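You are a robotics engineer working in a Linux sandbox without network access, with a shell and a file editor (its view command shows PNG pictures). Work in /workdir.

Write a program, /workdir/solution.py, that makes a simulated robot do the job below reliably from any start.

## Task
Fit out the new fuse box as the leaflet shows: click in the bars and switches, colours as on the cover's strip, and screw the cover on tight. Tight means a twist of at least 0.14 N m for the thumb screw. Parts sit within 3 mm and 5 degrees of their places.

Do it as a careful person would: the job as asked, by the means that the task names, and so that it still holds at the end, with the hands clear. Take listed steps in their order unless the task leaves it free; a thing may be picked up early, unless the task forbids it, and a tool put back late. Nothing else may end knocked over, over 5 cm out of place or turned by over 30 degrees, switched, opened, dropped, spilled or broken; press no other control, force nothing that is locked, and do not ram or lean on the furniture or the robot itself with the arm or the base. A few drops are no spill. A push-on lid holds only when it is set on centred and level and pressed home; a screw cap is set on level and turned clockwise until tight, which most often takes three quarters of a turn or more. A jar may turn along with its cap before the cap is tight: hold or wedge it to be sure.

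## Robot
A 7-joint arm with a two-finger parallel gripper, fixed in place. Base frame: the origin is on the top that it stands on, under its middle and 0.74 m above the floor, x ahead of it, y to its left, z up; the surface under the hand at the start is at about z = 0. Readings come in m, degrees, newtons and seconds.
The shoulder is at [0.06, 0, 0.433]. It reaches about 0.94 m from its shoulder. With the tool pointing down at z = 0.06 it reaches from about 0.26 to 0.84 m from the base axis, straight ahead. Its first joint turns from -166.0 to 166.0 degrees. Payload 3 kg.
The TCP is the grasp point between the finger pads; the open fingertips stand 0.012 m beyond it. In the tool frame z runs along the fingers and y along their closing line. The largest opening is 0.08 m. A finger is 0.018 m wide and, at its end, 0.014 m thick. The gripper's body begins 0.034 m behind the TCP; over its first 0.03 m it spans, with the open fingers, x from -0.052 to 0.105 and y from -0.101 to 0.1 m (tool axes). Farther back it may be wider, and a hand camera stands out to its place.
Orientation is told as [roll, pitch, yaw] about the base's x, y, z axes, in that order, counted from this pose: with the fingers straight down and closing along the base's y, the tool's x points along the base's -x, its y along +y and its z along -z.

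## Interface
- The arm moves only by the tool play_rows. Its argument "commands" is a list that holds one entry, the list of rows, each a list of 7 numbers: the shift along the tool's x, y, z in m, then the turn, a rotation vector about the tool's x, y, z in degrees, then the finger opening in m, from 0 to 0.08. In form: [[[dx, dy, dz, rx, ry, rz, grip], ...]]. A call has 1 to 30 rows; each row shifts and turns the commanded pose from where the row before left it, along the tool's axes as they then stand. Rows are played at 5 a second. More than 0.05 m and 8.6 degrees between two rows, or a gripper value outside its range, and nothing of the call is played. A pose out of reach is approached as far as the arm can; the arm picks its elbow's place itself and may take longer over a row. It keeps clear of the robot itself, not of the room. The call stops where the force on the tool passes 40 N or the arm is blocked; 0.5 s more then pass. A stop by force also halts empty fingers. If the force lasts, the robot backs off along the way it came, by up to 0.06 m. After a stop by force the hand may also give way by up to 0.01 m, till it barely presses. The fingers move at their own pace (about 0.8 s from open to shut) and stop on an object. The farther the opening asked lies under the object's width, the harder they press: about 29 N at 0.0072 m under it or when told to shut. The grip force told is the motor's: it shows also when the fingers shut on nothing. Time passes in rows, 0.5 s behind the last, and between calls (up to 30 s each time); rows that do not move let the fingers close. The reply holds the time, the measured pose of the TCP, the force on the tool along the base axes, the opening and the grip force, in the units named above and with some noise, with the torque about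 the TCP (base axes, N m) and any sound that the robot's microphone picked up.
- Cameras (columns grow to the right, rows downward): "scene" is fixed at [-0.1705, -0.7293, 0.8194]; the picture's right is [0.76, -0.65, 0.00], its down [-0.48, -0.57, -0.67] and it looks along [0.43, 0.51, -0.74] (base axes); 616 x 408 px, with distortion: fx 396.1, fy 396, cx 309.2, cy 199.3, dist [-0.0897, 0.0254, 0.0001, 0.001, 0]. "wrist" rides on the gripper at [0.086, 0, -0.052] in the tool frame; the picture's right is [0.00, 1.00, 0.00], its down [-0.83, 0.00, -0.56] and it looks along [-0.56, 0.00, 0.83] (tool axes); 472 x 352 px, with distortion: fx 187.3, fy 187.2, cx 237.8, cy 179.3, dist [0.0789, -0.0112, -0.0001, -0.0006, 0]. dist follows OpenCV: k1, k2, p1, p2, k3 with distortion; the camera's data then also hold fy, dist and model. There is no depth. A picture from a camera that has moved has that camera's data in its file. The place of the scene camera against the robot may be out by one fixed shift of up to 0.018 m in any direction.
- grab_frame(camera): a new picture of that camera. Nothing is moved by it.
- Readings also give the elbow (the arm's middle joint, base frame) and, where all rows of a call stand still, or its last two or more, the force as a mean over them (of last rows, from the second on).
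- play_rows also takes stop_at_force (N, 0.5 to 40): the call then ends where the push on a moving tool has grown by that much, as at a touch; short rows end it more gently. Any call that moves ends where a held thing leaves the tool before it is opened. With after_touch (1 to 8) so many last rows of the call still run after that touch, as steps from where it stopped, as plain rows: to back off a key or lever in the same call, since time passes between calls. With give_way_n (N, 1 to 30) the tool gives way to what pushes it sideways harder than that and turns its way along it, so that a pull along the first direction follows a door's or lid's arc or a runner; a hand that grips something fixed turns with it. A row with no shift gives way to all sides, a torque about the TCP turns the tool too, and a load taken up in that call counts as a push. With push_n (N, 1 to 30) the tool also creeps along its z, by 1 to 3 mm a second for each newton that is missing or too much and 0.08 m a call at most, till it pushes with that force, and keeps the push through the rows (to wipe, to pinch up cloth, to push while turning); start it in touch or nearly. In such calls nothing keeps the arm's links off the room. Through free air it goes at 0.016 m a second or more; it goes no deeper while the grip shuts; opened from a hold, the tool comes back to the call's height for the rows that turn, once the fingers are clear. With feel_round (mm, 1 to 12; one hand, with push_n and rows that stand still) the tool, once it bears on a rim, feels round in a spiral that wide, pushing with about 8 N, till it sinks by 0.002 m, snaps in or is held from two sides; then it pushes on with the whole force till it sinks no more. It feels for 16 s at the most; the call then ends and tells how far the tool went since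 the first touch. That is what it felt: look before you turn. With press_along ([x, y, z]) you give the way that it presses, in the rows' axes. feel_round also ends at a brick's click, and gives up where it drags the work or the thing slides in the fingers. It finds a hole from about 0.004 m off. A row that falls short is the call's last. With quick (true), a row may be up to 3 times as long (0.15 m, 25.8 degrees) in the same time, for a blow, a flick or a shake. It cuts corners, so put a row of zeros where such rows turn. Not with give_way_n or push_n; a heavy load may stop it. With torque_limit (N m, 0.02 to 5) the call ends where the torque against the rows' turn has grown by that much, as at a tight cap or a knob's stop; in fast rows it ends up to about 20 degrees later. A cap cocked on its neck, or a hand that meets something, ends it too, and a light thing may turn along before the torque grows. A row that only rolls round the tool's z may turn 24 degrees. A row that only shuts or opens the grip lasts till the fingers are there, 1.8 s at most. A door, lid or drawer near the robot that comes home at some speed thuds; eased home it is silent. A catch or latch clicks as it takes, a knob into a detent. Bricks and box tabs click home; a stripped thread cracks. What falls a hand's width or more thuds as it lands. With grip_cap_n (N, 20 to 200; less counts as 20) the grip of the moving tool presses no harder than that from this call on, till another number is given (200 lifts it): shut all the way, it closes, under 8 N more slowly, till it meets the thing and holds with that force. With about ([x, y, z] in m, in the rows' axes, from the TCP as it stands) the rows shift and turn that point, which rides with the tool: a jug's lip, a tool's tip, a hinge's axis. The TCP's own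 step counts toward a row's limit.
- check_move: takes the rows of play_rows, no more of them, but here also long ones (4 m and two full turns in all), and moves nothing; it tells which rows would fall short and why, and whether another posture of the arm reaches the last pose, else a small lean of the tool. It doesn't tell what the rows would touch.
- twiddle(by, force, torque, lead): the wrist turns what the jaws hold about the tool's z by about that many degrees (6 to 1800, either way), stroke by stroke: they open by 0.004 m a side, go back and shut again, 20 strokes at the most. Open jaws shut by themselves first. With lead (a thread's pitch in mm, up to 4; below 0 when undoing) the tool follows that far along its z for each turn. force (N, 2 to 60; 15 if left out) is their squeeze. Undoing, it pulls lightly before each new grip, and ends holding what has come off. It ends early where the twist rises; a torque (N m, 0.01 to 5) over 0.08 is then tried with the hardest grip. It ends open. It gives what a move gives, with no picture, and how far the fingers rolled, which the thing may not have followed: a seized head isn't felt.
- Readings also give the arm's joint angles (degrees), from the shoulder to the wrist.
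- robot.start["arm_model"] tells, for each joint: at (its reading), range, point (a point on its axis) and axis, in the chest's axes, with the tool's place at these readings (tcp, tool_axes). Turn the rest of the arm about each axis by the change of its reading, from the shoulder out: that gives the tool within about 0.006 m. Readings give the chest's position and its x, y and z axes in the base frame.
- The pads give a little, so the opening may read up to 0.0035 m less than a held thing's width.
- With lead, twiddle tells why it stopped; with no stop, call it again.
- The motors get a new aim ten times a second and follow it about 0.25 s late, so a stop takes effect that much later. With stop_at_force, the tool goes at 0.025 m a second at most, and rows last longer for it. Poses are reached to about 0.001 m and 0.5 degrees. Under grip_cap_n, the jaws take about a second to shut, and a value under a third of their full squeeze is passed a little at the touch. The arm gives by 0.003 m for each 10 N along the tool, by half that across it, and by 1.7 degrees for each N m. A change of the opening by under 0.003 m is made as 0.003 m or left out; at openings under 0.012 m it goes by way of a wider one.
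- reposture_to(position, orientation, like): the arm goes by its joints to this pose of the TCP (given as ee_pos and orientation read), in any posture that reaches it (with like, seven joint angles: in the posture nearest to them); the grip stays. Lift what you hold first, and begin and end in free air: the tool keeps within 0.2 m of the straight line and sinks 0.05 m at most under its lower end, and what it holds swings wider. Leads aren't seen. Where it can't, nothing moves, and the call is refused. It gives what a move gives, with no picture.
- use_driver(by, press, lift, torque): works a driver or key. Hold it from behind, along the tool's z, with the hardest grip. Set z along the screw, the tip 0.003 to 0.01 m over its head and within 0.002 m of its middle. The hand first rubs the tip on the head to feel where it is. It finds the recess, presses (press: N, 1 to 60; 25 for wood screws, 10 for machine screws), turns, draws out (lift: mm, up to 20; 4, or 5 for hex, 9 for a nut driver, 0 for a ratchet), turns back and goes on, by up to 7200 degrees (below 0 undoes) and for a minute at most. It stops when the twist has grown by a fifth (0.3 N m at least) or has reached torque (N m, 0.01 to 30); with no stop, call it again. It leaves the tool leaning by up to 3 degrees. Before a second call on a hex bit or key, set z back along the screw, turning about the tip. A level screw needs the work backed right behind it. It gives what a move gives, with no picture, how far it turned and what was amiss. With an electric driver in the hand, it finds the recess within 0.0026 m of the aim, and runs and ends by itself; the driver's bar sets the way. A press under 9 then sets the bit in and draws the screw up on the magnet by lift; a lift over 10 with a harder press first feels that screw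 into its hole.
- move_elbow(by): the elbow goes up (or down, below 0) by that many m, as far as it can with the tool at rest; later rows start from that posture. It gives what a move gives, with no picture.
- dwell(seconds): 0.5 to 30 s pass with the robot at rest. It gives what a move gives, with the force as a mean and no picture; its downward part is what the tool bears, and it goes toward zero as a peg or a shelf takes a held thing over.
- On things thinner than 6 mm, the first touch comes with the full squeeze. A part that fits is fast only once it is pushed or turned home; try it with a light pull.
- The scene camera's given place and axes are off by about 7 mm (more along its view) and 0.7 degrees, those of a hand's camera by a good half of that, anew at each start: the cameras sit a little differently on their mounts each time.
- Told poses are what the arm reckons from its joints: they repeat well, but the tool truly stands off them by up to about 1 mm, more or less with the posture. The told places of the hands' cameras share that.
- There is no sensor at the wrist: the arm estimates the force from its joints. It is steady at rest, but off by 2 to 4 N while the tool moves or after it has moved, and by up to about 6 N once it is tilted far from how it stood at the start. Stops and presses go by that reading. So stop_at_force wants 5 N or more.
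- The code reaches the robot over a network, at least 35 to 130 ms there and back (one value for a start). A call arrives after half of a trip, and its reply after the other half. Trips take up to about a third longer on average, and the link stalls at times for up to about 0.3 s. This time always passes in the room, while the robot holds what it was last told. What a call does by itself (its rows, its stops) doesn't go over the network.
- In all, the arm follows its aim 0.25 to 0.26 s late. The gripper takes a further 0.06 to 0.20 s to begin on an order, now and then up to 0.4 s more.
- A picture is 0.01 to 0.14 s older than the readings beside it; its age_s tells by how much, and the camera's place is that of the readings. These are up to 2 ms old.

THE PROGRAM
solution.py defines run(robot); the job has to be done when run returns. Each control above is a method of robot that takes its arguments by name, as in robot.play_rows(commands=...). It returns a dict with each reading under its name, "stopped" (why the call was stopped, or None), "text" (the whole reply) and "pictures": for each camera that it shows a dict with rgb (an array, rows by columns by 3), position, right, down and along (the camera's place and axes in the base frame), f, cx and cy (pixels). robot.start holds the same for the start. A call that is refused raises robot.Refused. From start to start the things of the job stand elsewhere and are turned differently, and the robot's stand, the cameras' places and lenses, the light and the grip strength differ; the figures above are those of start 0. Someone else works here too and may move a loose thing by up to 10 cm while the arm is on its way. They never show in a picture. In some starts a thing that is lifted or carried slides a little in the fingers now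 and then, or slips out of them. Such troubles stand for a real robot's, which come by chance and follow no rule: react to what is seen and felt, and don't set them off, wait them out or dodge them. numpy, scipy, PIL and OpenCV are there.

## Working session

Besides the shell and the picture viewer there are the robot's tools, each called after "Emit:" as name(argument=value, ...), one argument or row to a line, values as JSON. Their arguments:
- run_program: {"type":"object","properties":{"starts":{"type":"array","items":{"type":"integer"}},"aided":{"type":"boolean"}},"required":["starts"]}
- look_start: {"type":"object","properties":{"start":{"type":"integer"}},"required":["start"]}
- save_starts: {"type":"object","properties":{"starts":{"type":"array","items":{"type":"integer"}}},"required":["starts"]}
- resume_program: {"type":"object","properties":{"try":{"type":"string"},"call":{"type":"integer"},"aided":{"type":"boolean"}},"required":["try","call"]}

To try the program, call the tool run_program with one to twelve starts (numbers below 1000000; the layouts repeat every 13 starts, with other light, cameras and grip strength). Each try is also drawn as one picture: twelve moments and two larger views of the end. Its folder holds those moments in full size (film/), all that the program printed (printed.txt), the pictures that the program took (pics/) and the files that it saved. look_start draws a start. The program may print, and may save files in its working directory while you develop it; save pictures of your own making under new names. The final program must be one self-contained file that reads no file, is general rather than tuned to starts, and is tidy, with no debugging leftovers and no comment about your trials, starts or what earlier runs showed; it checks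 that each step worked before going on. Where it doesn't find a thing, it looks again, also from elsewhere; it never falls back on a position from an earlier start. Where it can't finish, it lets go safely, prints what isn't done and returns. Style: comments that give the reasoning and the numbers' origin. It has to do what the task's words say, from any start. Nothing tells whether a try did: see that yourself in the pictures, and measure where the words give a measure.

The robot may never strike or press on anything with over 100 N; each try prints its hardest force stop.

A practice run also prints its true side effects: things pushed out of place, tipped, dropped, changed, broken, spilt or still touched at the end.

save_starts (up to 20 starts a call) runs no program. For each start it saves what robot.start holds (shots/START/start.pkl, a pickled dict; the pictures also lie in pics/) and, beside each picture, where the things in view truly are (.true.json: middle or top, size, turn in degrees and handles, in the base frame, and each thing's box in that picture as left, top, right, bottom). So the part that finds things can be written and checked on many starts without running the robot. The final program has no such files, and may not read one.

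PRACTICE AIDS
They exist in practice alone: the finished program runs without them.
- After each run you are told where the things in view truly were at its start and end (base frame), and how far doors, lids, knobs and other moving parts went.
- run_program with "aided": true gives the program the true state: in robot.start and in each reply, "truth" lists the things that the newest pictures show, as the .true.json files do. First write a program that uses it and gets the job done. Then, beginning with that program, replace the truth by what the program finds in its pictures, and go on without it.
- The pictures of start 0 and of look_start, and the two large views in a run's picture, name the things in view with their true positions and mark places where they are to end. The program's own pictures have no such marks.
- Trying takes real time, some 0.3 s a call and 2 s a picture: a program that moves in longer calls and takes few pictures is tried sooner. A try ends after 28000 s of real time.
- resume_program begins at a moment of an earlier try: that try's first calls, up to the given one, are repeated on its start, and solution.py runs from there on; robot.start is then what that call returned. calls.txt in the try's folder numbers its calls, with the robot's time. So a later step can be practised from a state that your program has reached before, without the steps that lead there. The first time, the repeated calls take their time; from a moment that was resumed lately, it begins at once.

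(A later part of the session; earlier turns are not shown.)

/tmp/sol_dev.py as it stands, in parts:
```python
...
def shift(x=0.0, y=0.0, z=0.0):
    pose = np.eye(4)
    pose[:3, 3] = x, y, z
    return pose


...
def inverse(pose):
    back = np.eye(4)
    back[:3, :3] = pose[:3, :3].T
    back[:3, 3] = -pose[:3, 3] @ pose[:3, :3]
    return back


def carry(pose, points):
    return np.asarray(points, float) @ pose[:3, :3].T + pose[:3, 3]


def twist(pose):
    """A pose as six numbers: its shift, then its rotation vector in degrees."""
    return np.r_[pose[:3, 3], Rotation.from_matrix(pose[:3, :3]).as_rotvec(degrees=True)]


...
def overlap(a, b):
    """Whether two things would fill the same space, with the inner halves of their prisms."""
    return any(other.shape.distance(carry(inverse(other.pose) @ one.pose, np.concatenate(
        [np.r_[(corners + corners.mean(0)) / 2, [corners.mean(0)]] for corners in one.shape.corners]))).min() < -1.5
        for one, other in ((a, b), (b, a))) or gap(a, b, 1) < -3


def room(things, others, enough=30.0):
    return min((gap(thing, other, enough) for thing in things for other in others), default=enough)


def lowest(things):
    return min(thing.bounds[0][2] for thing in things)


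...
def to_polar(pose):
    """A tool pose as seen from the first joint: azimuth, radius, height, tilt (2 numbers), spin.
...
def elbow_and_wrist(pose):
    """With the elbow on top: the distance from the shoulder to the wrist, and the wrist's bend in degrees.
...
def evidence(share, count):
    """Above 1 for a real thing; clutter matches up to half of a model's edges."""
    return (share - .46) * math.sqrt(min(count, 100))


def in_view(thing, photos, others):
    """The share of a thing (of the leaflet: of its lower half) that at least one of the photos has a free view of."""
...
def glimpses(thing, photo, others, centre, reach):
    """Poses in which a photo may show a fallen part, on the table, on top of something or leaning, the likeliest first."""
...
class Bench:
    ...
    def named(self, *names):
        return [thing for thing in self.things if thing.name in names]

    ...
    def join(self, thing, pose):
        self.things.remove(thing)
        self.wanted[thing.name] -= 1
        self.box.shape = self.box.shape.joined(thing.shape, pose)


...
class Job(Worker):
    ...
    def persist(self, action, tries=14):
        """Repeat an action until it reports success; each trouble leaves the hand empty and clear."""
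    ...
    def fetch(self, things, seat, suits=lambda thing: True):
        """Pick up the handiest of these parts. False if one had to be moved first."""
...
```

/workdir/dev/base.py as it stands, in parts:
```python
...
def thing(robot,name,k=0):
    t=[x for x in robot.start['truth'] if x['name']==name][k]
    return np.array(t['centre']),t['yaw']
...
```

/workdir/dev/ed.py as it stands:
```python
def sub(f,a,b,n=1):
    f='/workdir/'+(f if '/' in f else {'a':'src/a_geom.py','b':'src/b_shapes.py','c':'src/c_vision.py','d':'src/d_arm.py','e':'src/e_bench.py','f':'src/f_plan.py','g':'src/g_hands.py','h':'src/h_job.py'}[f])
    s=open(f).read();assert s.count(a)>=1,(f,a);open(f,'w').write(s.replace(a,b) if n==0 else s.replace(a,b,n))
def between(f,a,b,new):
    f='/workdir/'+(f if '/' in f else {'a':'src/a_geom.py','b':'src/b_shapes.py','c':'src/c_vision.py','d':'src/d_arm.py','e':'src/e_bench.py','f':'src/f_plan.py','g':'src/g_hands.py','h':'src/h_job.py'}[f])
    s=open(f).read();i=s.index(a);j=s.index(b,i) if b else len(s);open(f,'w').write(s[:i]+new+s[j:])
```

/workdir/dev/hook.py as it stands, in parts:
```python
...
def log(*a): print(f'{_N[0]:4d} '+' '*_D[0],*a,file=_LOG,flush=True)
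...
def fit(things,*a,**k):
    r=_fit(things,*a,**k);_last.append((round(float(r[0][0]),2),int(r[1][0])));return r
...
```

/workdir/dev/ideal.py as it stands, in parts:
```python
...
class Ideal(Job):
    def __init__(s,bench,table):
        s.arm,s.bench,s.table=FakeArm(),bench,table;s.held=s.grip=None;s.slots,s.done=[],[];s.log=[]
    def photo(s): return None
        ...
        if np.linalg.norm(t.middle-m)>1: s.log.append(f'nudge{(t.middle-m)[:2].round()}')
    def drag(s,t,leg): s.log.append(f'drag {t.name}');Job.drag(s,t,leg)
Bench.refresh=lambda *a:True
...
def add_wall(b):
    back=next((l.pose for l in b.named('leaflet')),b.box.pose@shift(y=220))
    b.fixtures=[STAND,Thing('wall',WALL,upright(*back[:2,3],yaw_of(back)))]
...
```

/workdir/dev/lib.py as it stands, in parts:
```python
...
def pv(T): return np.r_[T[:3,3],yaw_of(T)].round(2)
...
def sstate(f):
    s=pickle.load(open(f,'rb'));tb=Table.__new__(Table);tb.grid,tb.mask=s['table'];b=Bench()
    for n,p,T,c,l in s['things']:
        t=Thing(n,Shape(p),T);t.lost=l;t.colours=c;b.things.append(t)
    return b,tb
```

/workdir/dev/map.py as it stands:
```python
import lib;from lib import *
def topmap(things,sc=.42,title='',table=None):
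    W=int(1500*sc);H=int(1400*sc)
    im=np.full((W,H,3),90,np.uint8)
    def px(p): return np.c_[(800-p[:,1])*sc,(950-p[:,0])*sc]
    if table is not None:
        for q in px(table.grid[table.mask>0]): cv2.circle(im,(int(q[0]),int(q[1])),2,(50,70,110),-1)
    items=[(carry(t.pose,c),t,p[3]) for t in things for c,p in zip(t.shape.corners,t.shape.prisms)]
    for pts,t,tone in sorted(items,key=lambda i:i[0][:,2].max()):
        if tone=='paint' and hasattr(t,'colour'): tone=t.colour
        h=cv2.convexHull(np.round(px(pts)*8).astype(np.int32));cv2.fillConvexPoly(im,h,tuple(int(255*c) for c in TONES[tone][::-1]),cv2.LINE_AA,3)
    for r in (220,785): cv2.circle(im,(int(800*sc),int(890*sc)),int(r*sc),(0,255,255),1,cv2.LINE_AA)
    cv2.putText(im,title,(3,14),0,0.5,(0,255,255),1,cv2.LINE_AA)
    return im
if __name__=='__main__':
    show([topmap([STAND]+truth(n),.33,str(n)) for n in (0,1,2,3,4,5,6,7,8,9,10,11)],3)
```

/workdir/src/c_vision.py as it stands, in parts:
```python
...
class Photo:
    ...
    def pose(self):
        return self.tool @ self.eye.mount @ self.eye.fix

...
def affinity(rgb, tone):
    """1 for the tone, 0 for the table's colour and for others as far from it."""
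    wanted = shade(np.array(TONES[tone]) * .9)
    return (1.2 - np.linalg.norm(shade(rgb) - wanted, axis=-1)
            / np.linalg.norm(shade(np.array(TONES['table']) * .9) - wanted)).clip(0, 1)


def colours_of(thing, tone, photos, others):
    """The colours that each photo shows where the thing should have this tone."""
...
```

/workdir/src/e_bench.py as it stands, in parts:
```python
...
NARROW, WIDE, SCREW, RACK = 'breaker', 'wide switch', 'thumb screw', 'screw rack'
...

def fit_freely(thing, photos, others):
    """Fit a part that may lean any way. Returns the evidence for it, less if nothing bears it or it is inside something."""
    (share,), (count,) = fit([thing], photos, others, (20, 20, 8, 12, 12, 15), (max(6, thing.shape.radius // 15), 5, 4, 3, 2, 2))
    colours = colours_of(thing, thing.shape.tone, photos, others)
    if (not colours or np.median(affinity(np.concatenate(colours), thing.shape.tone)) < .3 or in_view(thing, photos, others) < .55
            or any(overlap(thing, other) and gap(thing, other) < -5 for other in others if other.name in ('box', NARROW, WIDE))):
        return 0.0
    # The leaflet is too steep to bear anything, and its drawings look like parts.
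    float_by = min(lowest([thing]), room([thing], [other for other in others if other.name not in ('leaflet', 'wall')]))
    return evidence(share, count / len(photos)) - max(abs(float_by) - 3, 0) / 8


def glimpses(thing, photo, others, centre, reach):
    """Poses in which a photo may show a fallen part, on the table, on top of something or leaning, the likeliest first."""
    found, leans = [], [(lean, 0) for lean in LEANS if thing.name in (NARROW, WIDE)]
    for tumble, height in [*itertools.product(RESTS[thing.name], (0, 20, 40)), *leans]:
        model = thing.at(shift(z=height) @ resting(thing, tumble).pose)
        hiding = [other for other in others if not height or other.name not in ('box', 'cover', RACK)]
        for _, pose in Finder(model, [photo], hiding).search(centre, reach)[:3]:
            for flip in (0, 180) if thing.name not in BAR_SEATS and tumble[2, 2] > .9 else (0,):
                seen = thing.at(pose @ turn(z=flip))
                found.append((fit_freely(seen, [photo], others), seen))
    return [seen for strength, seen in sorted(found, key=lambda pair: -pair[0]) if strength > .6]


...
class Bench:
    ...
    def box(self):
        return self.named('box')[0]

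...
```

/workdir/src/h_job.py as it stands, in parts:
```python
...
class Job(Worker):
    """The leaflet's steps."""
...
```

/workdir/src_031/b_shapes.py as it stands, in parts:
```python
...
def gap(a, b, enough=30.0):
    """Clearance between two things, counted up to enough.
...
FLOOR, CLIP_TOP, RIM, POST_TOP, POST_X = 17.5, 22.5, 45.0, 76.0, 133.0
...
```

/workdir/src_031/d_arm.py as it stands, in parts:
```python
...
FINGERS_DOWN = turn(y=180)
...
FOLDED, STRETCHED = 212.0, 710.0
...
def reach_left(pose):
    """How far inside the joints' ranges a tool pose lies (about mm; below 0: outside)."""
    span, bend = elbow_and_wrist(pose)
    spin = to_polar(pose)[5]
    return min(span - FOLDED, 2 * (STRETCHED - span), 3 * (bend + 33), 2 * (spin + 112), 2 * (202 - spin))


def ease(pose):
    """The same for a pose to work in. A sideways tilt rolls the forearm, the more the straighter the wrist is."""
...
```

```bash
cd /workdir; cat > dev/e_.py <<'EOF'
from ed import *
between('e','def fit_freely(','def glimpses(','''def cuts_into(thing, other):
    """Whether a part would reach well into one of the solid things. The leaflet is solid, too, and its drawings look like parts."""
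    if other.name == 'leaflet':
        x, _, z = carry(inverse(other.pose) @ thing.pose, thing.shape.vertices).T
        return ((abs(x) < other.shape.high[0]) & (z < -8)).any()
    return other.name in ('box', NARROW, WIDE) and overlap(thing, other) and gap(thing, other) < -5


def fit_freely(thing, photos, others):
    """Fit a part that may lean any way. Returns the evidence for it, less if nothing bears it or it is inside something."""
    (share,), (count,) = fit([thing], photos, others, (20, 20, 8, 12, 12, 15), (max(6, thing.shape.radius // 15), 5, 4, 3, 2, 2))
    colours = colours_of(thing, thing.shape.tone, photos, others)
    if (not colours or np.median(affinity(np.concatenate(colours), thing.shape.tone)) < .3 or in_view(thing, photos, others) < .55
            or any(cuts_into(thing, other) for other in others)):
        return 0.0
    afloat = min(lowest([thing]), room([thing], [other for other in others if other.name not in ('leaflet', 'wall')]))
    return evidence(share, count / len(photos)) - max(abs(afloat) - 3, 0) / 8


''')
EOF
(cd dev; python e_.py); cat >> dev/hook.py <<'EOF'
_sits=Job.sits
def _s(self,t,seat):
    r=_sits(self,t,seat);h=self.bench.box.pose@seat;top=(0,0,t.shape.high[2]);log('SITS',r,t.name,_last[-1],(carry(inverse(h)@t.pose,top)-top).round(1));return r
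Job.sits=_s
EOF
cd dev; export OMP_NUM_THREADS=1; sed -i 's/s.slots,s.done=\[\],\[\];s.log=\[\]/s.slots,s.done=[],[];s.log=[];s.misfits=collections.Counter()/' ideal.py; cat > t55.py <<'EOF'
from ideal import *
runs=[r for r in sorted(glob.glob('/workdir/runs/031_*'))+['/workdir/runs/027_start49']][int(sys.argv[1])::2]
for run in runs:
    for k in (2,16):
        f=f'{run}/s{k:02d}.pkl'
        if not os.path.exists(f): continue
        b,tb=sstate(f);add_wall(b);j=Ideal(b,tb);t0=time.process_time();ok='ok'
        try: j.persist(j.place_box if k==2 else lambda:j.fetch(b.named('cover'),shift(z=RIM)))
        except (Stuck,Fatal) as e: ok='FAIL '+str(e)
        print(run[-2:],k,ok,round(time.process_time()-t0),pv(b.box.pose).round() if k==2 else '',' '.join(j.log)[:200],flush=True)
EOF
sed -i "s/s.log.append(f'drag {t.name}')/s.log.append(f'drag {t.name}{leg[:2].round()}')/" ideal.py; (timeout 560 python t55.py 0 > /tmp/i1.txt 2>&1 &); timeout 560 python t55.py 1 > /tmp/i2.txt 2>&1; sleep 20; sort /tmp/i1.txt /tmp/i2.txt
```

```text
49 2 ok 13 [350. 176.   0. -95.] drag cover[-86.  93.] busb>[498. 201.   0.  -0.  -0. -95.] eart>[449. 366.   0.   0.   0.  -5.] neut>[331. 398.   0.   0.   0. -35.] drag box[ 79. 214.]
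50 16 ok 4  drag cover[-100.  155.]
50 2 ok 0 [339. 251.   0.   5.] 
51 16 ok 38  drag cover[ 7. 80.] drag cover[-159.   15.] drag cover[ 6. 60.]
51 2 ok 0 [344. 248.   0.   4.] 
52 16 ok 0  
52 2 ok 16 [370. 122.   0. -92.] drag cover[-23. 138.] busb>[ 507. -368.    0.   -0.   -0. -152.] eart>[ 525.  207.    0.   -0.   -0. -122.] neut>[ 414.  334.    0.   -0.   -0. -152.] drag box[  8. 200.] drag box[80. -3.]
53 16 ok 0  
53 2 ok 12 [375. 141.   0. -91.] drag cover[-55.  86.] busb>[ 554. -348.    0.   -0.   -0. -121.] eart>[518. 220.   0.  -0.  -0. -91.] neut>[315. 339.   0.   0.   0.  -1.] drag box[143. 218.]
54 2 ok 0 [ 535.  214.    0. -140.] 
55 16 ok 0  
55 2 ok 17 [397.  68.   0. -85.] cove>[236. 354.   0.   0.   0.   5.] busb>[ 487. -402.    0.    0.    0.    5.] neut>[529. 122.   0.   0.   0. -85.] eart>[ 482. -222.    0.   -0.   -0. -145.] drag box[143. 212.]
56 16 ok 0  
56 2 ok 13 [373. 107.   0. -99.] drag cover[-37. 114.] busb>[528. 246.   0.  -0.  -0. -99.] neut>[ 434.  317.    0.   -0.   -0. -159.] eart>[367. 340.   0.  -0.  -0. -99.] drag box[107. 166.]
57 2 ok 13 [ 266. -304.    0. -103.] wide>[ 434. -393.    0.   -0.   -0. -103.] wide>[  90. -390.    0.    0.    0.  -13.] brea>[ 222. -576.    0.   -0.   -0. -103.] drag box[   8. -145.]
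58 16 ok 3  drag cover[119.  15.]
58 2 ok 12 [ 284. -312.    0.  -92.] wide>[ 435. -513.    0.    0.    0.  -62.] brea>[ 243. -508.    0.   -0.   -0.  -92.] brea>[ 343. -551.    0.    0.    0.  -62.] drag box[  -4. -140.]
59 16 ok 0  
59 2 ok 13 [330. 190.   0. -80.] drag cover[-127.   92.] busb>[ 547. -353.    0.    0.    0.  -50.] eart>[443. 299.   0.   0.   0. -80.] neut>[483. 235.   0.   0.   0. -80.] drag box[ 82. 237.]
60 16 ok 0  
60 2 ok 12 [351. 164.   0. -84.] drag cover[-120.  107.] busb>[ 480. -281.    0.   -0.   -0. -144.] eart>[472. 260.   0.   0.   0. -84.] neut>[496. 330.   0.   0.   0. -84.] drag box[100. 211.]
61 16 ok 0  
61 2 ok 15 [339. 173.   0. -85.] drag cover[-151.   67.] busb>[ 515. -369.    0.   -0.   -0. -145.] eart>[ 500.  221.    0.   -0.   -0. -115.] neut>[476. 292.   0.   0.   0. -85.] drag box[-20. 219.] drag box[100.   9.]
```

```bash
cd /workdir; cat > dev/e_.py <<'EOF'
from ed import *
sub('d','''    """How far inside the joints' ranges a tool pose lies (about mm; below 0: outside)."""
    span, bend = elbow_and_wrist(pose)
    spin = to_polar(pose)[5]
    return min(span - FOLDED, 2 * (STRETCHED - span), 3 * (bend + 33), 2 * (spin + 112), 2 * (202 - spin))
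''','''    """How far inside the joints' ranges a tool pose lies (about mm; below 0: outside).

    The mast stands at an azimuth of 142 degrees, and the arm needs 18 to pass it."""
    span, bend = elbow_and_wrist(pose)
    azimuth, *_, spin = to_polar(pose)
    return min(span - FOLDED, 2 * (STRETCHED - span), 3 * (bend + 33), 2 * (spin + 112), 2 * (202 - spin), 4 * (124 - azimuth))
''')
EOF
(cd dev; python e_.py); cd dev; export OMP_NUM_THREADS=1; cat > t56.py <<'EOF'
from ideal import *
g0=Ideal.grasp
def g(s,t,*a,**k):
    r=g0(s,t,*a,**k)
    if r: s.log.append(f'\n   grip{twist(s.grip.pose@FINGERS_DOWN).round()} polar{to_polar(s.arm.pose).round()}')
    return r
Ideal.grasp=g
for run in sys.argv[1:]:
    b,tb=sstate(f'/workdir/runs/{run}/s16.pkl');add_wall(b);j=Ideal(b,tb);t0=time.process_time();ok='ok'
    try: j.persist(lambda:j.fetch(b.named('cover'),shift(z=RIM)))
    except (Stuck,Fatal) as e: ok='FAIL '+str(e)
    print(run[-2:],ok,round(time.process_time()-t0),' '.join(j.log)[:900],flush=True)
EOF
timeout 500 python t56.py 031_start50 031_start51
```

```text
(no output)
```

```bash
cd /workdir; wc -l src/*.py; grep -n "reach_left" src/*.py | head -30; cat dev/t56.py
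```

```text
    78 src/a_geom.py
   245 src/b_shapes.py
   341 src/c_vision.py
   174 src/d_arm.py
   263 src/e_bench.py
   339 src/f_plan.py
   342 src/g_hands.py
   332 src/h_job.py
  2114 total
src/d_arm.py:53:def reach_left(pose):
src/d_arm.py:64:    return min(reach_left(pose), 5 * (28 + .7 * max(elbow_and_wrist(pose)[1], 0) - abs(to_polar(pose)[3])))
src/f_plan.py:113:    spare = -1 if any(max(apart(tool, snag)) < 11 for snag in thing.snags) else min(ease(tool), 3 * reach_left(top), 20)
src/f_plan.py:152:    least_reach = min(0, reach_left(first) - 1)
src/f_plan.py:156:        return (reach_left(tool) > least_reach and lowest(parts) > CLEAR_Z - 4 and room(parts, tall, margin + 2) > margin
from ideal import *
g0=Ideal.grasp
def g(s,t,*a,**k):
    r=g0(s,t,*a,**k)
    if r: s.log.append(f'\n   grip{twist(s.grip.pose@FINGERS_DOWN).round()} polar{to_polar(s.arm.pose).round()}')
    return r
Ideal.grasp=g
for run in sys.argv[1:]:
    b,tb=sstate(f'/workdir/runs/{run}/s16.pkl');add_wall(b);j=Ideal(b,tb);t0=time.process_time();ok='ok'
    try: j.persist(lambda:j.fetch(b.named('cover'),shift(z=RIM)))
    except (Stuck,Fatal) as e: ok='FAIL '+str(e)
    print(run[-2:],ok,round(time.process_time()-t0),' '.join(j.log)[:900],flush=True)
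```

```bash
cd /workdir; cat src/d_arm.py
```

```text
# ------------------------------------------------------------------ the arm

FINGERS_DOWN = turn(y=180)
SHOULDER = np.array([60.0, 0.0, 433.0])
# From the shoulder to the wrist at the two ends of the elbow's range.
FOLDED, STRETCHED = 212.0, 710.0


class Trouble(Exception):
    """A step did not work as planned."""


class Stuck(Exception):
    """Trying again would not help."""


def tool_pose(x, y, z, yaw, lean=0.0):
    """Fingers down, turned by yaw; a lean above 0 swings the camera's side of the hand up."""
    return upright(x, y, yaw, z) @ turn(y=lean) @ FINGERS_DOWN


def to_polar(pose):
    """A tool pose as seen from the first joint: azimuth, radius, height, tilt (2 numbers), spin.

    The spin is about the last joint's angle, negated, which runs from -119 to 209 degrees."""
    x, y, z = pose[:3, 3] - SHOULDER * (1, 1, 0)
    azimuth = math.degrees(math.atan2(y, x))
    local = turn(z=-azimuth) @ pose @ FINGERS_DOWN
    axis = np.cross((0, 0, 1), local[:3, 2])
    tilt = unit(axis) * math.degrees(math.atan2(np.linalg.norm(axis), local[2, 2]))
    return np.array([azimuth, math.hypot(x, y), z, tilt[0], tilt[1], wrap(yaw_of(turn(*-tilt) @ local), 45)])


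def from_polar(polar):
    azimuth, radius, z, tilt_x, tilt_y, spin = polar
    return (shift(*SHOULDER[:2]) @ turn(z=azimuth) @ shift(radius, 0, z) @ turn(tilt_x, tilt_y)
            @ turn(z=spin) @ FINGERS_DOWN)


def elbow_and_wrist(pose):
    """With the elbow on top: the distance from the shoulder to the wrist, and the wrist's bend in degrees.

    In the arm's model the wrist's centre lies 207 behind the TCP and 88 to the shoulder's side, the
    elbow is 327 from the shoulder and 393 from the wrist, and the forearm's axis is 12 degrees off that line."""
    wrist = carry(pose, (0, 0, -206.8)) - SHOULDER
    along = wrist @ pose[:3, 2]
    aside = math.sqrt(max(wrist @ wrist - along ** 2, 0)) - 88.3
    span = math.hypot(along, aside)
    cosine = (392.8 ** 2 + span ** 2 - 326.6 ** 2) / (2 * 392.8 * span)
    return span, math.degrees(math.atan2(aside, along) - math.acos(max(-1, min(cosine, 1)))) - 12.1


def reach_left(pose):
    """How far inside the joints' ranges a tool pose lies (about mm; below 0: outside).

    The mast stands at an azimuth of 142 degrees, and the arm needs 18 to pass it."""
    span, bend = elbow_and_wrist(pose)
    azimuth, *_, spin = to_polar(pose)
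    return min(span - FOLDED, 2 * (STRETCHED - span), 3 * (bend + 33), 2 * (spin + 112), 2 * (202 - spin), 4 * (124 - azimuth))


def ease(pose):
    """The same for a pose to work in. A sideways tilt rolls the forearm, the more the straighter the wrist is."""
    return min(reach_left(pose), 5 * (28 + .7 * max(elbow_and_wrist(pose)[1], 0) - abs(to_polar(pose)[3])))


def straight(start, goal, step=45.0):
    distance, angle = apart(start, goal)
    count = max(1, math.ceil(distance / step), math.ceil(angle / 8))
    return [blend(start, goal, k / count) for k in range(1, count + 1)]


def arc(start, goal):
    """Poses from start to goal round the first joint, within the limits of a row (50 mm, 8.6 degrees)."""
    a, b = to_polar(start), to_polar(goal)
    for count in itertools.count(max(1, math.ceil(apart(start, goal)[1] / 8.3))):
        poses = [from_polar(a + (b - a) * k / count) for k in range(1, count)] + [goal]
        if (np.max([apart(p, q) for p, q in zip([start] + poses, poses)], 0) < (47, 8.3)).all():
            return poses


class Arm:
    """The robot's controls in terms of absolute tool poses in mm."""

    def __init__(self, robot):
        self.robot = robot
        self.read(robot.start)
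        self.aim, self.grip = self.pose, self.width

    def read(self, reply):
        self.reply = reply
        self.pose = shift(*np.array(reply['ee_pos']) * 1000)
        self.pose[:3, :3] = Rotation.from_euler('xyz', reply['orientation'], degrees=True).as_matrix()
        self.pose = self.pose @ FINGERS_DOWN
        self.width = min(max(reply['width'] * 1000, 0.0), 80.0)
        self.heard = str(reply.get('heard') or '')

    def rows(self, poses, start):
        steps = [twist(inverse(a) @ b) for a, b in zip([start] + poses, poses)]
        return [[*(float(v) for v in np.round(step[:3] / 1000, 6)),
                 *(float(v) for v in np.where(abs(step[3:]) > 1e-4, step[3:], 0)), self.grip / 1000] for step in steps]

    def play(self, poses, **options):
        """Go through the poses; tells whether the last one was reached."""
        heard = ''
        for first in range(0, len(poses), 30):
            part = poses[first:first + 30]
            self.read(self.robot.play_rows(commands=[self.rows(part, self.aim)], **options))
            self.heard = heard = heard + self.heard
            distance, angle = apart(part[-1], self.pose)
            # Half a degree of doubt about the tool's axes adds up to 1 % of the way.
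            if self.reply['stopped'] or distance > 4 + apart(self.aim, part[-1])[0] / 100 or angle > 3:
                self.aim = self.pose
                return False
            # Rows count from the commanded pose, on which the arm lands with up to 1 mm of scatter,
            # so a reading corrects the reckoned aim only in part.
            self.aim = blend(part[-1], self.pose, .25 if distance < 1.5 else .7)
        return True

    def can(self, poses):
        picked = poses[::-math.ceil(len(poses) / 30)][::-1]
        return 'fall short' not in self.robot.check_move(commands=[self.rows(picked, self.aim)])['text']

    def go(self, goal, step=45.0, **options):
        return self.play(straight(self.aim, goal, step), **options)

    def settle(self, goal):
        """The arm lands some 0.3 mm off, differently each time; go again until it is nearer than that."""
        for _ in range(4):
            if np.linalg.norm((self.pose - goal)[:2, 3]) < .3:
                break
            self.go(goal)

    def press(self, force, rows=8, slide=np.zeros(3), **options):
        """Creep straight down until the tool pushes with this force, and keep that up through a slide."""
        down = [float(v) for v in -self.aim[2, :3].round(4)]
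        self.play([shift(*slide * k / rows) @ self.aim for k in range(1, rows + 1)], push_n=force, press_along=down, **options)
        self.aim = self.pose

    @property
    def twisted(self):
        """How far the upper arm and the forearm are rolled; with the elbow on top, neither is."""
        return max(abs(self.reply['joint angles'][k]) for k in (2, 4))

    def untwist(self, tolerated=15):
        """Put the elbow back on top. Rows let the arm roll, and a rolled wrist flips over when it straightens.

        In steps of 40 degrees the tool strays by no more than 15 mm."""
        azimuth, *_, spin = to_polar(self.aim)
        angles = Rotation.from_matrix((self.aim @ FINGERS_DOWN)[:3, :3]).as_euler('xyz', degrees=True)
        before = math.inf if self.twisted > tolerated else 0
        while 15 < self.twisted < before - 10:
            before, like = self.twisted, np.array(self.reply['joint angles'])
            like[::2] += ((azimuth, 0, 0, -spin) - like[::2]) * min(1, 40 / before)
            with contextlib.suppress(self.robot.Refused):
                self.read(self.robot.reposture_to(position=(self.aim[:3, 3] / 1000).tolist(), orientation=angles.tolist(),
                                                  like=like.tolist()))

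    def spin(self, angle, strokes):
        """Turn a knob clockwise: shut, roll, open and roll back, so many times."""
        def rows(opening, roll):
            return [[0, 0, 0, 0, 0, step, opening / 1000] for step in (0, *[roll / 3] * 3, 0)]
        self.read(self.robot.play_rows(commands=[(rows(12, angle) + rows(self.grip, -angle)) * strokes]))
        self.aim = self.pose

    def twiddle(self, **options):
        self.read(self.robot.twiddle(**options))
        self.aim, self.grip = self.pose, self.width

    def open(self, opening):
        self.grip = float(opening)
        return self.play([self.aim])
```

```bash
cd /workdir; cat src/f_plan.py
```

```text
# ------------------------------------------------------------------ planning

# The tool's pose in the thing's frame, the thing's width there, and the opening to come with.
# A light part turns square to the jaws as they shut, so they may come askew: by so much, in the tool's frame.
Grip = collections.namedtuple('Grip', 'pose width opening skew', defaults=[np.eye(4)])
# The toggles of fitted switches and the stand's plate reach up to 100. Long ways are gone higher still,
# since a part that swings in the fingers hangs lower than is known.
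CLEAR_Z, TRAVEL_Z = 115.0, 135.0
BARS = ('neutral bar', 'earth bar')

# How each part is held to be fitted: TCP, width, and the opening at which it is let go in the box.
# A switch is held by its nose, a little to its free side, so that the fingers pass the last one's nose.
# The busbar's body lies too near the rail for a finger, so it is held by its middle pin.
FITTING = {**dict.fromkeys((NARROW, WIDE), ((-2.5, 0, 58), 45, 54)), **dict.fromkeys(BARS, ((0, 0, 24), 12, 15)),
           'busbar': ((0, 0, 29), 1.2, 5), 'cover': ((0, HANDLE_Y, 47), 10, 15), SCREW: ((0, 0, 32), 21.4, 28)}
# All pairs of faces by which a thing can be moved: their middle, the turn that takes y to their normal, their distance.
X, Y, Z = turn(z=90), np.eye(4), turn(x=90)
PINCHES = {
    **{name: [(0, 0, 56, Y, 45), (0, 33, 22, Z, 44)] + [(0, y, z, X, width) for y, z in ((0, 50), (0, 30), (-25, 28), (25, 28))]
       for name, width in ((NARROW, 17.7), (WIDE, 35.7))},
    **dict.fromkeys(BARS, [pinch for x in (0, -32, 32) for pinch in ((x, 0, 10, Y, 12), (x, 0, 14.5, Z, 29))] + [(0, 0, 33, X, 74)]),
    'busbar': [pinch for x in (0, -36, 36, -72, 72) for pinch in ((x, 0, 10, Y, 12), (x, 0, 11.5, Z, 23))]
    + [(x, 0, 23, Y, 1.2) for x in range(-54, 55, MODULE)],
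    SCREW: [(0, 0, z, turn(z=yaw), width) for z, width in ((24, 21.4), (6, 5), (-3, 5)) for yaw in range(0, 180, 30)] + [(0, 0, 14.5, Z, 29)],
    'cover': [(x, HANDLE_Y, 43, Y, 10) for x in (0, -35, 35)] + [(x, 54.2, 28, Y, 61.6) for x in (0, -70, 70)]
    + [(x, y, 28, X, 41) for x in (-129.5, 129.5) for y in (-11, 11)],
    'box': [(x, y, 38, Y, 3) for x in range(-120, 121, 30) for y in (-83.5, 83.5)]
    + [(x, 0, 69, normal, 15.6) for x in (-POST_X, POST_X) for normal in (X, Y)]}


def hand(tool, opening):
    return [Thing('fingers', finger_shape(round(opening)), tool), Thing('palm', PALM, tool)]


def wrist_room(tool, others, enough):
    """The wrist's clearance from what is high enough to meet it. It lies 88 to the shoulder's side of the hand."""
    x, y, _ = carry(inverse(tool), SHOULDER)
    wrist = Thing('wrist', WRIST, tool @ turn(z=math.degrees(math.atan2(y, x))) @ shift(88, 0, -207) @ turn(x=90))
    return room([wrist], [other for other in others if other.name in ('leaflet', 'wall')], enough)


def fitting_grips(thing):
    if thing.name == SCREW and thing.pose[2, 2] < .9:
        # A fallen screw is taken with the hand leaning over its knob; it goes in with a lean of up to 47 degrees.
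        return list(backed_off(thing, [grip for grip in pinches(thing, 52) if grip.pose[2, 2] < -.68 and grip.pose[2, 3] > 20]))
    point, width, least = FITTING[thing.name]
    ways = itertools.product(range(0, 360, 30), (0, 20, -20)) if thing.name == SCREW else ((0, 0), (180, 0))
    return [Grip(tool_pose(*point, *way), width, opening) for way in ways for opening in (width + 16, least)]


def pinches(thing, steepest=35):
    """All grips from above, leaning about the closing line by up to so many degrees."""
    grips = [Grip(shift(*point) @ normal @ tool_pose(0, 0, 0, 0, lean) @ turn(z=flip), width, min(width + 14, 80))
             for *point, normal, width in PINCHES[thing.name] if abs((thing.pose @ normal)[2, 1]) < .45
             for lean in range(-180, 180, 5) for flip in (0, 180)]
    return [grip for grip in grips if -(thing.pose @ grip.pose)[2, 2] > math.cos(math.radians(steepest))]


def skewed(thing, grips):
    """The grips with the jaws turned by up to 36 degrees about the vertical, or tipped by 12."""
    for grip in grips:
        up = (thing.pose @ grip.pose)[2, :3]
        for skew in (*np.outer((18, -18, 36, -36), up), *np.cross((12 * up, -12 * up), (0, 1, 0))):
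            yield grip._replace(skew=turn(*skew), opening=min(grip.opening + 8, 80))


def backed_off(thing, grips, *postures):
    """The grips, each moved along the fingers, or up, as far as the thing itself and the table require."""
    def bites(grip):
        # Both pads have to reach at least 3 mm on to the thing.
        x, y, z = carry(inverse(grip.pose), thing.shape.points).T
        between = y[(abs(x) < 8) & (z < 9) & (abs(y) < grip.opening / 2)]
        return len(between) and np.ptp(between) > grip.width - 2

    for grip in grips:
        down = -(thing.pose @ grip.pose)[2, :3]
        for back, up in ((0, 0), (2, 0), (4, 0), (0, 4), (6, 0), (8, 0), (0, 8), (12, 0), (0, 11)):
            offset = shift(*-down * up) @ shift(z=-back)
            moved = grip._replace(pose=grip.pose @ offset, skew=inverse(offset) @ grip.skew @ offset)
            tools = [thing.pose @ moved.pose @ moved.skew] + [one.pose @ moved.pose for one in postures]
            if all(lowest(hand(tool, grip.opening)) > 1.5 for tool in tools) and room(hand(tools[0], grip.opening), [thing], 3) > 1.5:
                if bites(moved):
                    yield moved
                break


def raised(tool, opening, load=None, height=CLEAR_Z):
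    """The tool's pose lifted until hand and load (given in the tool's frame) clear all that lies on the bench.

    Near the base the elbow can't fold enough for that, so there the hand also leans its wrist
    outward, about the lowest point, which then still comes straight down."""
    def bottom(pose):
        return lowest(hand(pose, opening) + ([load.at(pose @ load.pose)] if load else []))

    pivot, axis = shift(*tool[:2, 3], bottom(tool)), unit(np.cross((0, 0, 1), tool[:3, 3] - SHOULDER))
    for lean in range(0, 21, 2):
        pose = pivot @ turn(*axis * lean) @ inverse(pivot) @ tool
        pose = shift(z=max(0, height - bottom(pose))) @ pose
        if elbow_and_wrist(pose)[0] > FOLDED + 6:
            break
    return pose


def above(thing, tool, opening):
    """The same for the empty hand over a thing that may stand taller."""
    return raised(tool, opening, height=max(thing.bounds[1][2] + 8, CLEAR_Z))


def leeway(thing, grip, others, lifted=True):
    """With how much to spare (about mm, up to 20) the hand gets down to this grip and up again."""
    tool, load = thing.pose @ grip.pose @ grip.skew, thing.at(inverse(grip.pose)) if lifted else None
    top = raised(tool, grip.opening, load)
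    spare = -1 if any(max(apart(tool, snag)) < 11 for snag in thing.snags) else min(ease(tool), 3 * reach_left(top), 20)
    if spare > 0:
        fingers, palm = hand(tool, grip.opening)
        # The arm keeps its hand some 25 mm from its own stand.
        spare = min(spare, 4 * room([fingers], others, 5), 10 * lowest([fingers, palm]), 2 * (room([palm], others, 12) - 2),
                    gap(palm, STAND, 45) - 25, 2 * wrist_room(tool, others, 10))
    if spare > 0 and lifted:
        # Nothing under the stand's plate can be lifted.
        spare = min(spare, 2 * room([thing.at(shift(z=z) @ thing.pose) for z in (30, 65)], [STAND], 12) - 4)
    return spare


def seat_leeway(thing, grip, seat, tall):
    """The same at the thing's seat. A screw goes in at any turn that has the fingers within 30 degrees of the box's y axis."""
    turns = yaw_of(grip.pose @ FINGERS_DOWN) + np.array((-30, 0, 30, 150, 180, 210)) if thing.name == SCREW else (0,)
    return max(leeway(thing.at(seat @ turn(z=-yaw)), grip, tall) for yaw in turns)


def seat_grips(thing, seat, tall):
    """The grips by which a part that lies like this can be fitted, each with its leeway at the seat."""
    rated = [(4 * seat_leeway(thing, grip, seat, tall), grip) for grip in fitting_grips(thing) if thing.pose[2, 2] > .96 or thing.name == SCREW]
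    return [pair for pair in rated if pair[0] > 3]


def direct_grips(thing, seat, others, tall):
    """Those of them that also have room where the part lies, the roomiest first."""
    def merit(spare, grip):
        tool = thing.pose @ grip.pose
        return spare + grip.opening / 10 - 100 * (1 + tool[2, 2]) + ease(tool) / 1000

    rated = [(min(spare, leeway(thing, grip, others)), grip) for spare, grip in seat_grips(thing, seat, tall)]
    return sorted((pair for pair in rated if pair[0] > 3), key=lambda pair: -merit(*pair))


def route(start, goal, opening, load, tall):
    """The way from start to goal, clear of the stand and the leaflet, or None. It is a list of legs, each a list of poses.

    A long way has three: up and out, round, in and down. Between them there is room to untwist the arm."""
    first, last = raised(start, opening, load), raised(goal, opening, load)
    least_reach = min(0, reach_left(first) - 1)

    def clear(tool, margin=4):
        parts = hand(tool, opening) + ([load.at(tool @ load.pose)] if load else [])
        return (reach_left(tool) > least_reach and lowest(parts) > CLEAR_Z - 4 and room(parts, tall, margin + 2) > margin
                and wrist_room(tool, tall, 2) > 0)

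    # Repeated poses keep the lagging arm from cutting the corners.
    up, down = straight(start, first) + [first], [last] + straight(last, goal)
    if max(apart(first, last)) < 25 and clear(last):
        return [up + arc(first, last) + down]
    ends = [to_polar(raised(end, opening, load, TRAVEL_Z)) for end in (start, goal)]
    # Inside a radius of 420 the wrist is almost straight, so the turning is done farther out if there is room.
    for rise, radii in itertools.product((0, 80, 160), ((420, 720), (420, 420), (360, 360), (320, 320))):
        out, over = (from_polar([end[0], np.clip(end[1], *radii), max(ends[0][2], ends[1][2]) + rise, *end[3:]]) for end in ends)
        legs = [arc(first, out), arc(out, over), arc(over, last)]
        if clear(out, 20) and clear(over, 20) and all(map(clear, itertools.chain(*legs))):
            return [up + legs[0], legs[1], legs[2] + down]
    return None


def free_spots(posture, near, yaws, others, table):
    """A resting thing moved to places on the table with room round it, the nearest first."""
    points = square_grid(near, 22, 30, 0).reshape(-1, 3)[:, :2]
    for point in points[np.argsort(np.linalg.norm(points - near[:2], axis=1))]:
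        if 330 < np.linalg.norm(point - SHOULDER[:2]) < 720:
            for yaw in yaws:
                placed = posture.at(upright(*point, yaw) @ posture.pose)
                if table.bears(placed) and room([placed], others, 16) > 15:
                    yield placed


def lean_of(grip, *postures):
    """-1 for a hand that points straight down in all these postures of the thing, 0 if it is level in one."""
    return max((one.pose @ grip.pose)[2, 2] for one in postures)


def rolling_grips(thing, posture, askew=False):
    """Grips that hold a part both as it lies and in this posture, were nothing else about."""
    grips = [grip for grip in pinches(thing, 52) if lean_of(grip, thing, posture) < -.6]
    return list(backed_off(thing, skewed(thing, grips) if askew else grips, posture))


def carrying_grips(thing, posture, others, askew):
    """Those of them that have room where the part lies, the best first."""
    def awkwardness(spare, grip):
        # A part held far from its middle tends to swing.
        return (40 * lean_of(grip, thing, posture) - spare + np.linalg.norm(grip.pose[:3, 3] - thing.shape.middle) / 5
                + apart(grip.skew, np.eye(4))[1] / 3)

    rated = [(leeway(thing, grip, others), grip) for grip in rolling_grips(thing, posture, askew)]
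    return [grip for spare, grip in sorted(rated, key=lambda pair: awkwardness(*pair)) if spare > 2]


def carries(thing, seat, others, keep_out, table, tall):
    """Ways to carry a part to a free spot from which it can be fitted: grips, and the part as set down.

    The hand can roll a fallen part by a quarter turn about its closing line. Where one roll doesn't stand it up, it is
    first rolled on to another face. Where the hand has no room to lean, the part is first moved to where it has."""
    def fits(posture):
        grips = sample([grip for _, grip in seat_grips(posture, seat, tall)], 16)
        return lambda placed: any(leeway(placed, grip, later) > 14 for grip in grips)

    def rolls(posture, targets):
        grips = [grip for target in targets for grip in rolling_grips(posture, target)]
        return lambda placed: any(ease(placed.pose @ grip.pose) > 60 and leeway(placed, grip, others) > 12 for grip in grips)

    later, now, goals = others + list(keep_out), settled(thing), [thing.at(np.eye(4))]
    yaws = (0, 30, -30, 60, -60, 90, *(180, 150, -150, 120, -120, -90) * bool(thing.pose[2, 2] < .9))
    rests = [resting(thing, tumble) for tumble in RESTS[thing.name]]
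    if thing.name == SCREW:
        # From its head the hand can't roll a screw on to its side, but past the point where it topples.
        goals = rests[:1]
        steps = [resting(thing, turn(y=115))] * bool(now.pose[2, 2] < -.9)
    else:
        steps = [] if rolling_grips(now, *goals) else [rest for rest in rests if rolling_grips(now, rest) and rolling_grips(rest, *goals)]
    aims = [(goal, fits(goal)) for goal in goals] + [(step, rolls(step, goals)) for step in steps] + [(step, bool) for step in steps]
    if steps or now.pose[2, 2] < .9 and thing.name != SCREW:
        aims.append((now, rolls(now, steps or goals)))
    for askew, (posture, suits) in itertools.product((False, True), aims):
        grips = carrying_grips(thing, posture, others, askew)[:12]
        spots = free_spots(posture, thing.middle, yaw_of(seat) + np.array(yaws), later, table)
        ways = (([grip for grip in grips if leeway(placed, grip._replace(skew=np.eye(4)), others) > 5], placed)
                for placed in itertools.islice(spots, 3000 if grips else 0) if suits(placed))
        # A few ways, not next in line, in case the arm refuses the first.
        yield from itertools.islice((way for way in ways if way[0]), 0, 15, 7)


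def nudges(thing, others, table):
    """Ways to draw a part out of a corner with the shut fingertips pressed on its top: their poses, and the slide.

    Short slides to where the part can be gripped in many ways come first, then those that gain the most room."""
    points = carry(thing.pose, thing.shape.points)
    top = shift(*thing.middle[:2], points[np.linalg.norm((points - thing.middle)[:, :2], axis=1) < 20, 2].max() + 14)
    presses = [Grip(inverse(thing.pose) @ top @ tool_pose(0, 0, 0, yaw, lean), 0, 0) for lean in (0, 15, -15, 30) for yaw in range(0, 360, 15)]
    presses = sample([press for press in presses if leeway(thing, press, others, False) > 2], 12)
    grips, ways = sample(rolling_grips(thing, settled(thing)), 20), []
    # What it touches already may guide it.
    margins = {other: min(3, gap(thing, other) - 4) for other in others}
    for heading in range(0, 360, 10):
        usable = presses
        for length in range(20, 241, 20):
            leg = turn(z=heading)[:3, 0] * length
            moved = thing.at(shift(*leg) @ thing.pose)
            if not table.bears(moved, 0) or any(gap(moved, other, 4) < margin for other, margin in margins.items()):
                break
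            if not (usable := [press for press in usable if leeway(moved, press, others, False) > 2]):
                break
            free = np.mean([leeway(moved, grip, others) > 12 for grip in grips])
            ways.append((400 * free + 2 * room([moved], others) - length / 4, usable, leg))
            if free > .4:
                break
    for _, usable, leg in sorted(ways, key=lambda way: -way[0])[:3]:
        yield from ((thing.pose @ press.pose, leg) for press in usable[:3])


def sweep(thing, legs):
    """The thing at steps along a slide."""
    ends = np.cumsum(legs, 0)
    return [thing.at(shift(*end - leg * share) @ thing.pose) for leg, end in zip(legs, ends) for share in (.75, .5, .25, 0)]


def drag_grips(thing, leg, others, table):
    """Grips to slide a thing by. A pull through its middle, from the leading side, doesn't turn it."""
    def awkwardness(grip):
        tool = thing.pose @ grip.pose
        lever = tool[:3, 3] - thing.middle
        return abs(np.cross(lever, unit(leg))[2]) - .3 * lever @ unit(leg) + 100 * (1 + tool[2, 2]) - min(ease(tool), 60) / 4

    for grip in backed_off(thing, sorted(pinches(thing), key=awkwardness)):
        before, after = (table.overhang(hand(shift(*way) @ thing.pose @ grip.pose, 0)[:1]) for way in (0 * leg, leg))
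        if after <= max(before, 60) and all(leeway(moved, grip, others, False) > 2 for moved in (thing, *sweep(thing, [leg])[::-2])):
            yield grip


def slides(thing, merit, fixed, loose, table):
    """Ways to slide a large thing over the table, the best first: one or two legs, and the parts in their way."""
    step = 20 * thing.pose[:3, :2] * [[1], [1], [0]]
    # Keep 25 mm from what has to stay and 12 mm from other parts, or at least come no nearer.
    margins = {other: min(25 if other in fixed else 12, gap(thing, other) - 1) for other in fixed + loose}

    @functools.cache
    def meets(cell):
        moved = thing.at(shift(*step @ cell) @ thing.pose)
        return {other for other, margin in margins.items() if gap(moved, other, margin + 1) < margin}

    ways = []
    for goal in itertools.product(range(-11, 12), repeat=2):
        moved = thing.at(shift(*step @ goal) @ thing.pose)
        if table.bears(moved) and meets(goal).isdisjoint(fixed) and (worth := merit(moved.pose)) > 0:
            for via in {(0, 0), (goal[0], 0), (0, goal[1])}:
                cells = np.r_[np.linspace((0, 0), via, 12), np.linspace(via, goal, 12)].round().astype(int)
                met = set().union(*(meets(tuple(cell)) for cell in cells))
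                legs = [step @ leg for leg in (via, np.subtract(goal, via)) if np.any(leg)]
                if legs and met.isdisjoint(fixed):
                    bother = sum(6 if other.name in (NARROW, WIDE) else 2 for other in met)
                    ways.append((worth - bother - sum(2 + .03 * np.linalg.norm(leg) for leg in legs), legs, met))
    for _, legs, met in sorted(ways, key=lambda way: -way[0])[:25]:
        starts = [thing, sweep(thing, legs)[3]]
        if all(next(drag_grips(start, leg, [o for o in fixed + loose if o not in met], table), None) for start, leg in zip(starts, legs)):
            yield legs, sorted(met, key=lambda other: -other.shape.radius)


def bar_seat(name):
    return shift(*BAR_SEATS[name][:2], FLOOR)


# The places in the box that bound all the work on it.
KEY_SEATS = [*((name, bar_seat(name)) for name in BAR_SEATS), *((NARROW, shift(x, 0, ON_RAIL)) for x in (0, -99, 99)),
             ('cover', shift(z=RIM)), *((SCREW, shift(x, 0, POST_TOP)) for x in (-POST_X, POST_X))]


def usual_seat(thing):
    return next(seat for name, seat in KEY_SEATS if name == thing.name.replace(WIDE, NARROW))


def box_merit(pose, tall):
    """How well the upright hand reaches all over a box at this pose. Parts hover with the TCP up to 120 high."""
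    worst = 16
    for name, seat in KEY_SEATS:
        point, _, opening = FITTING[name]
        tool = max((pose @ seat @ tool_pose(*point, yaw) for yaw in (0, 180)), key=ease)
        worst = min(worst, ease(tool), ease(shift(z=120 - tool[2, 3]) @ tool))
        if worst > 0:
            worst = min(worst, 4 * (room(hand(tool, opening), tall, 14) - 4))
    return worst
```

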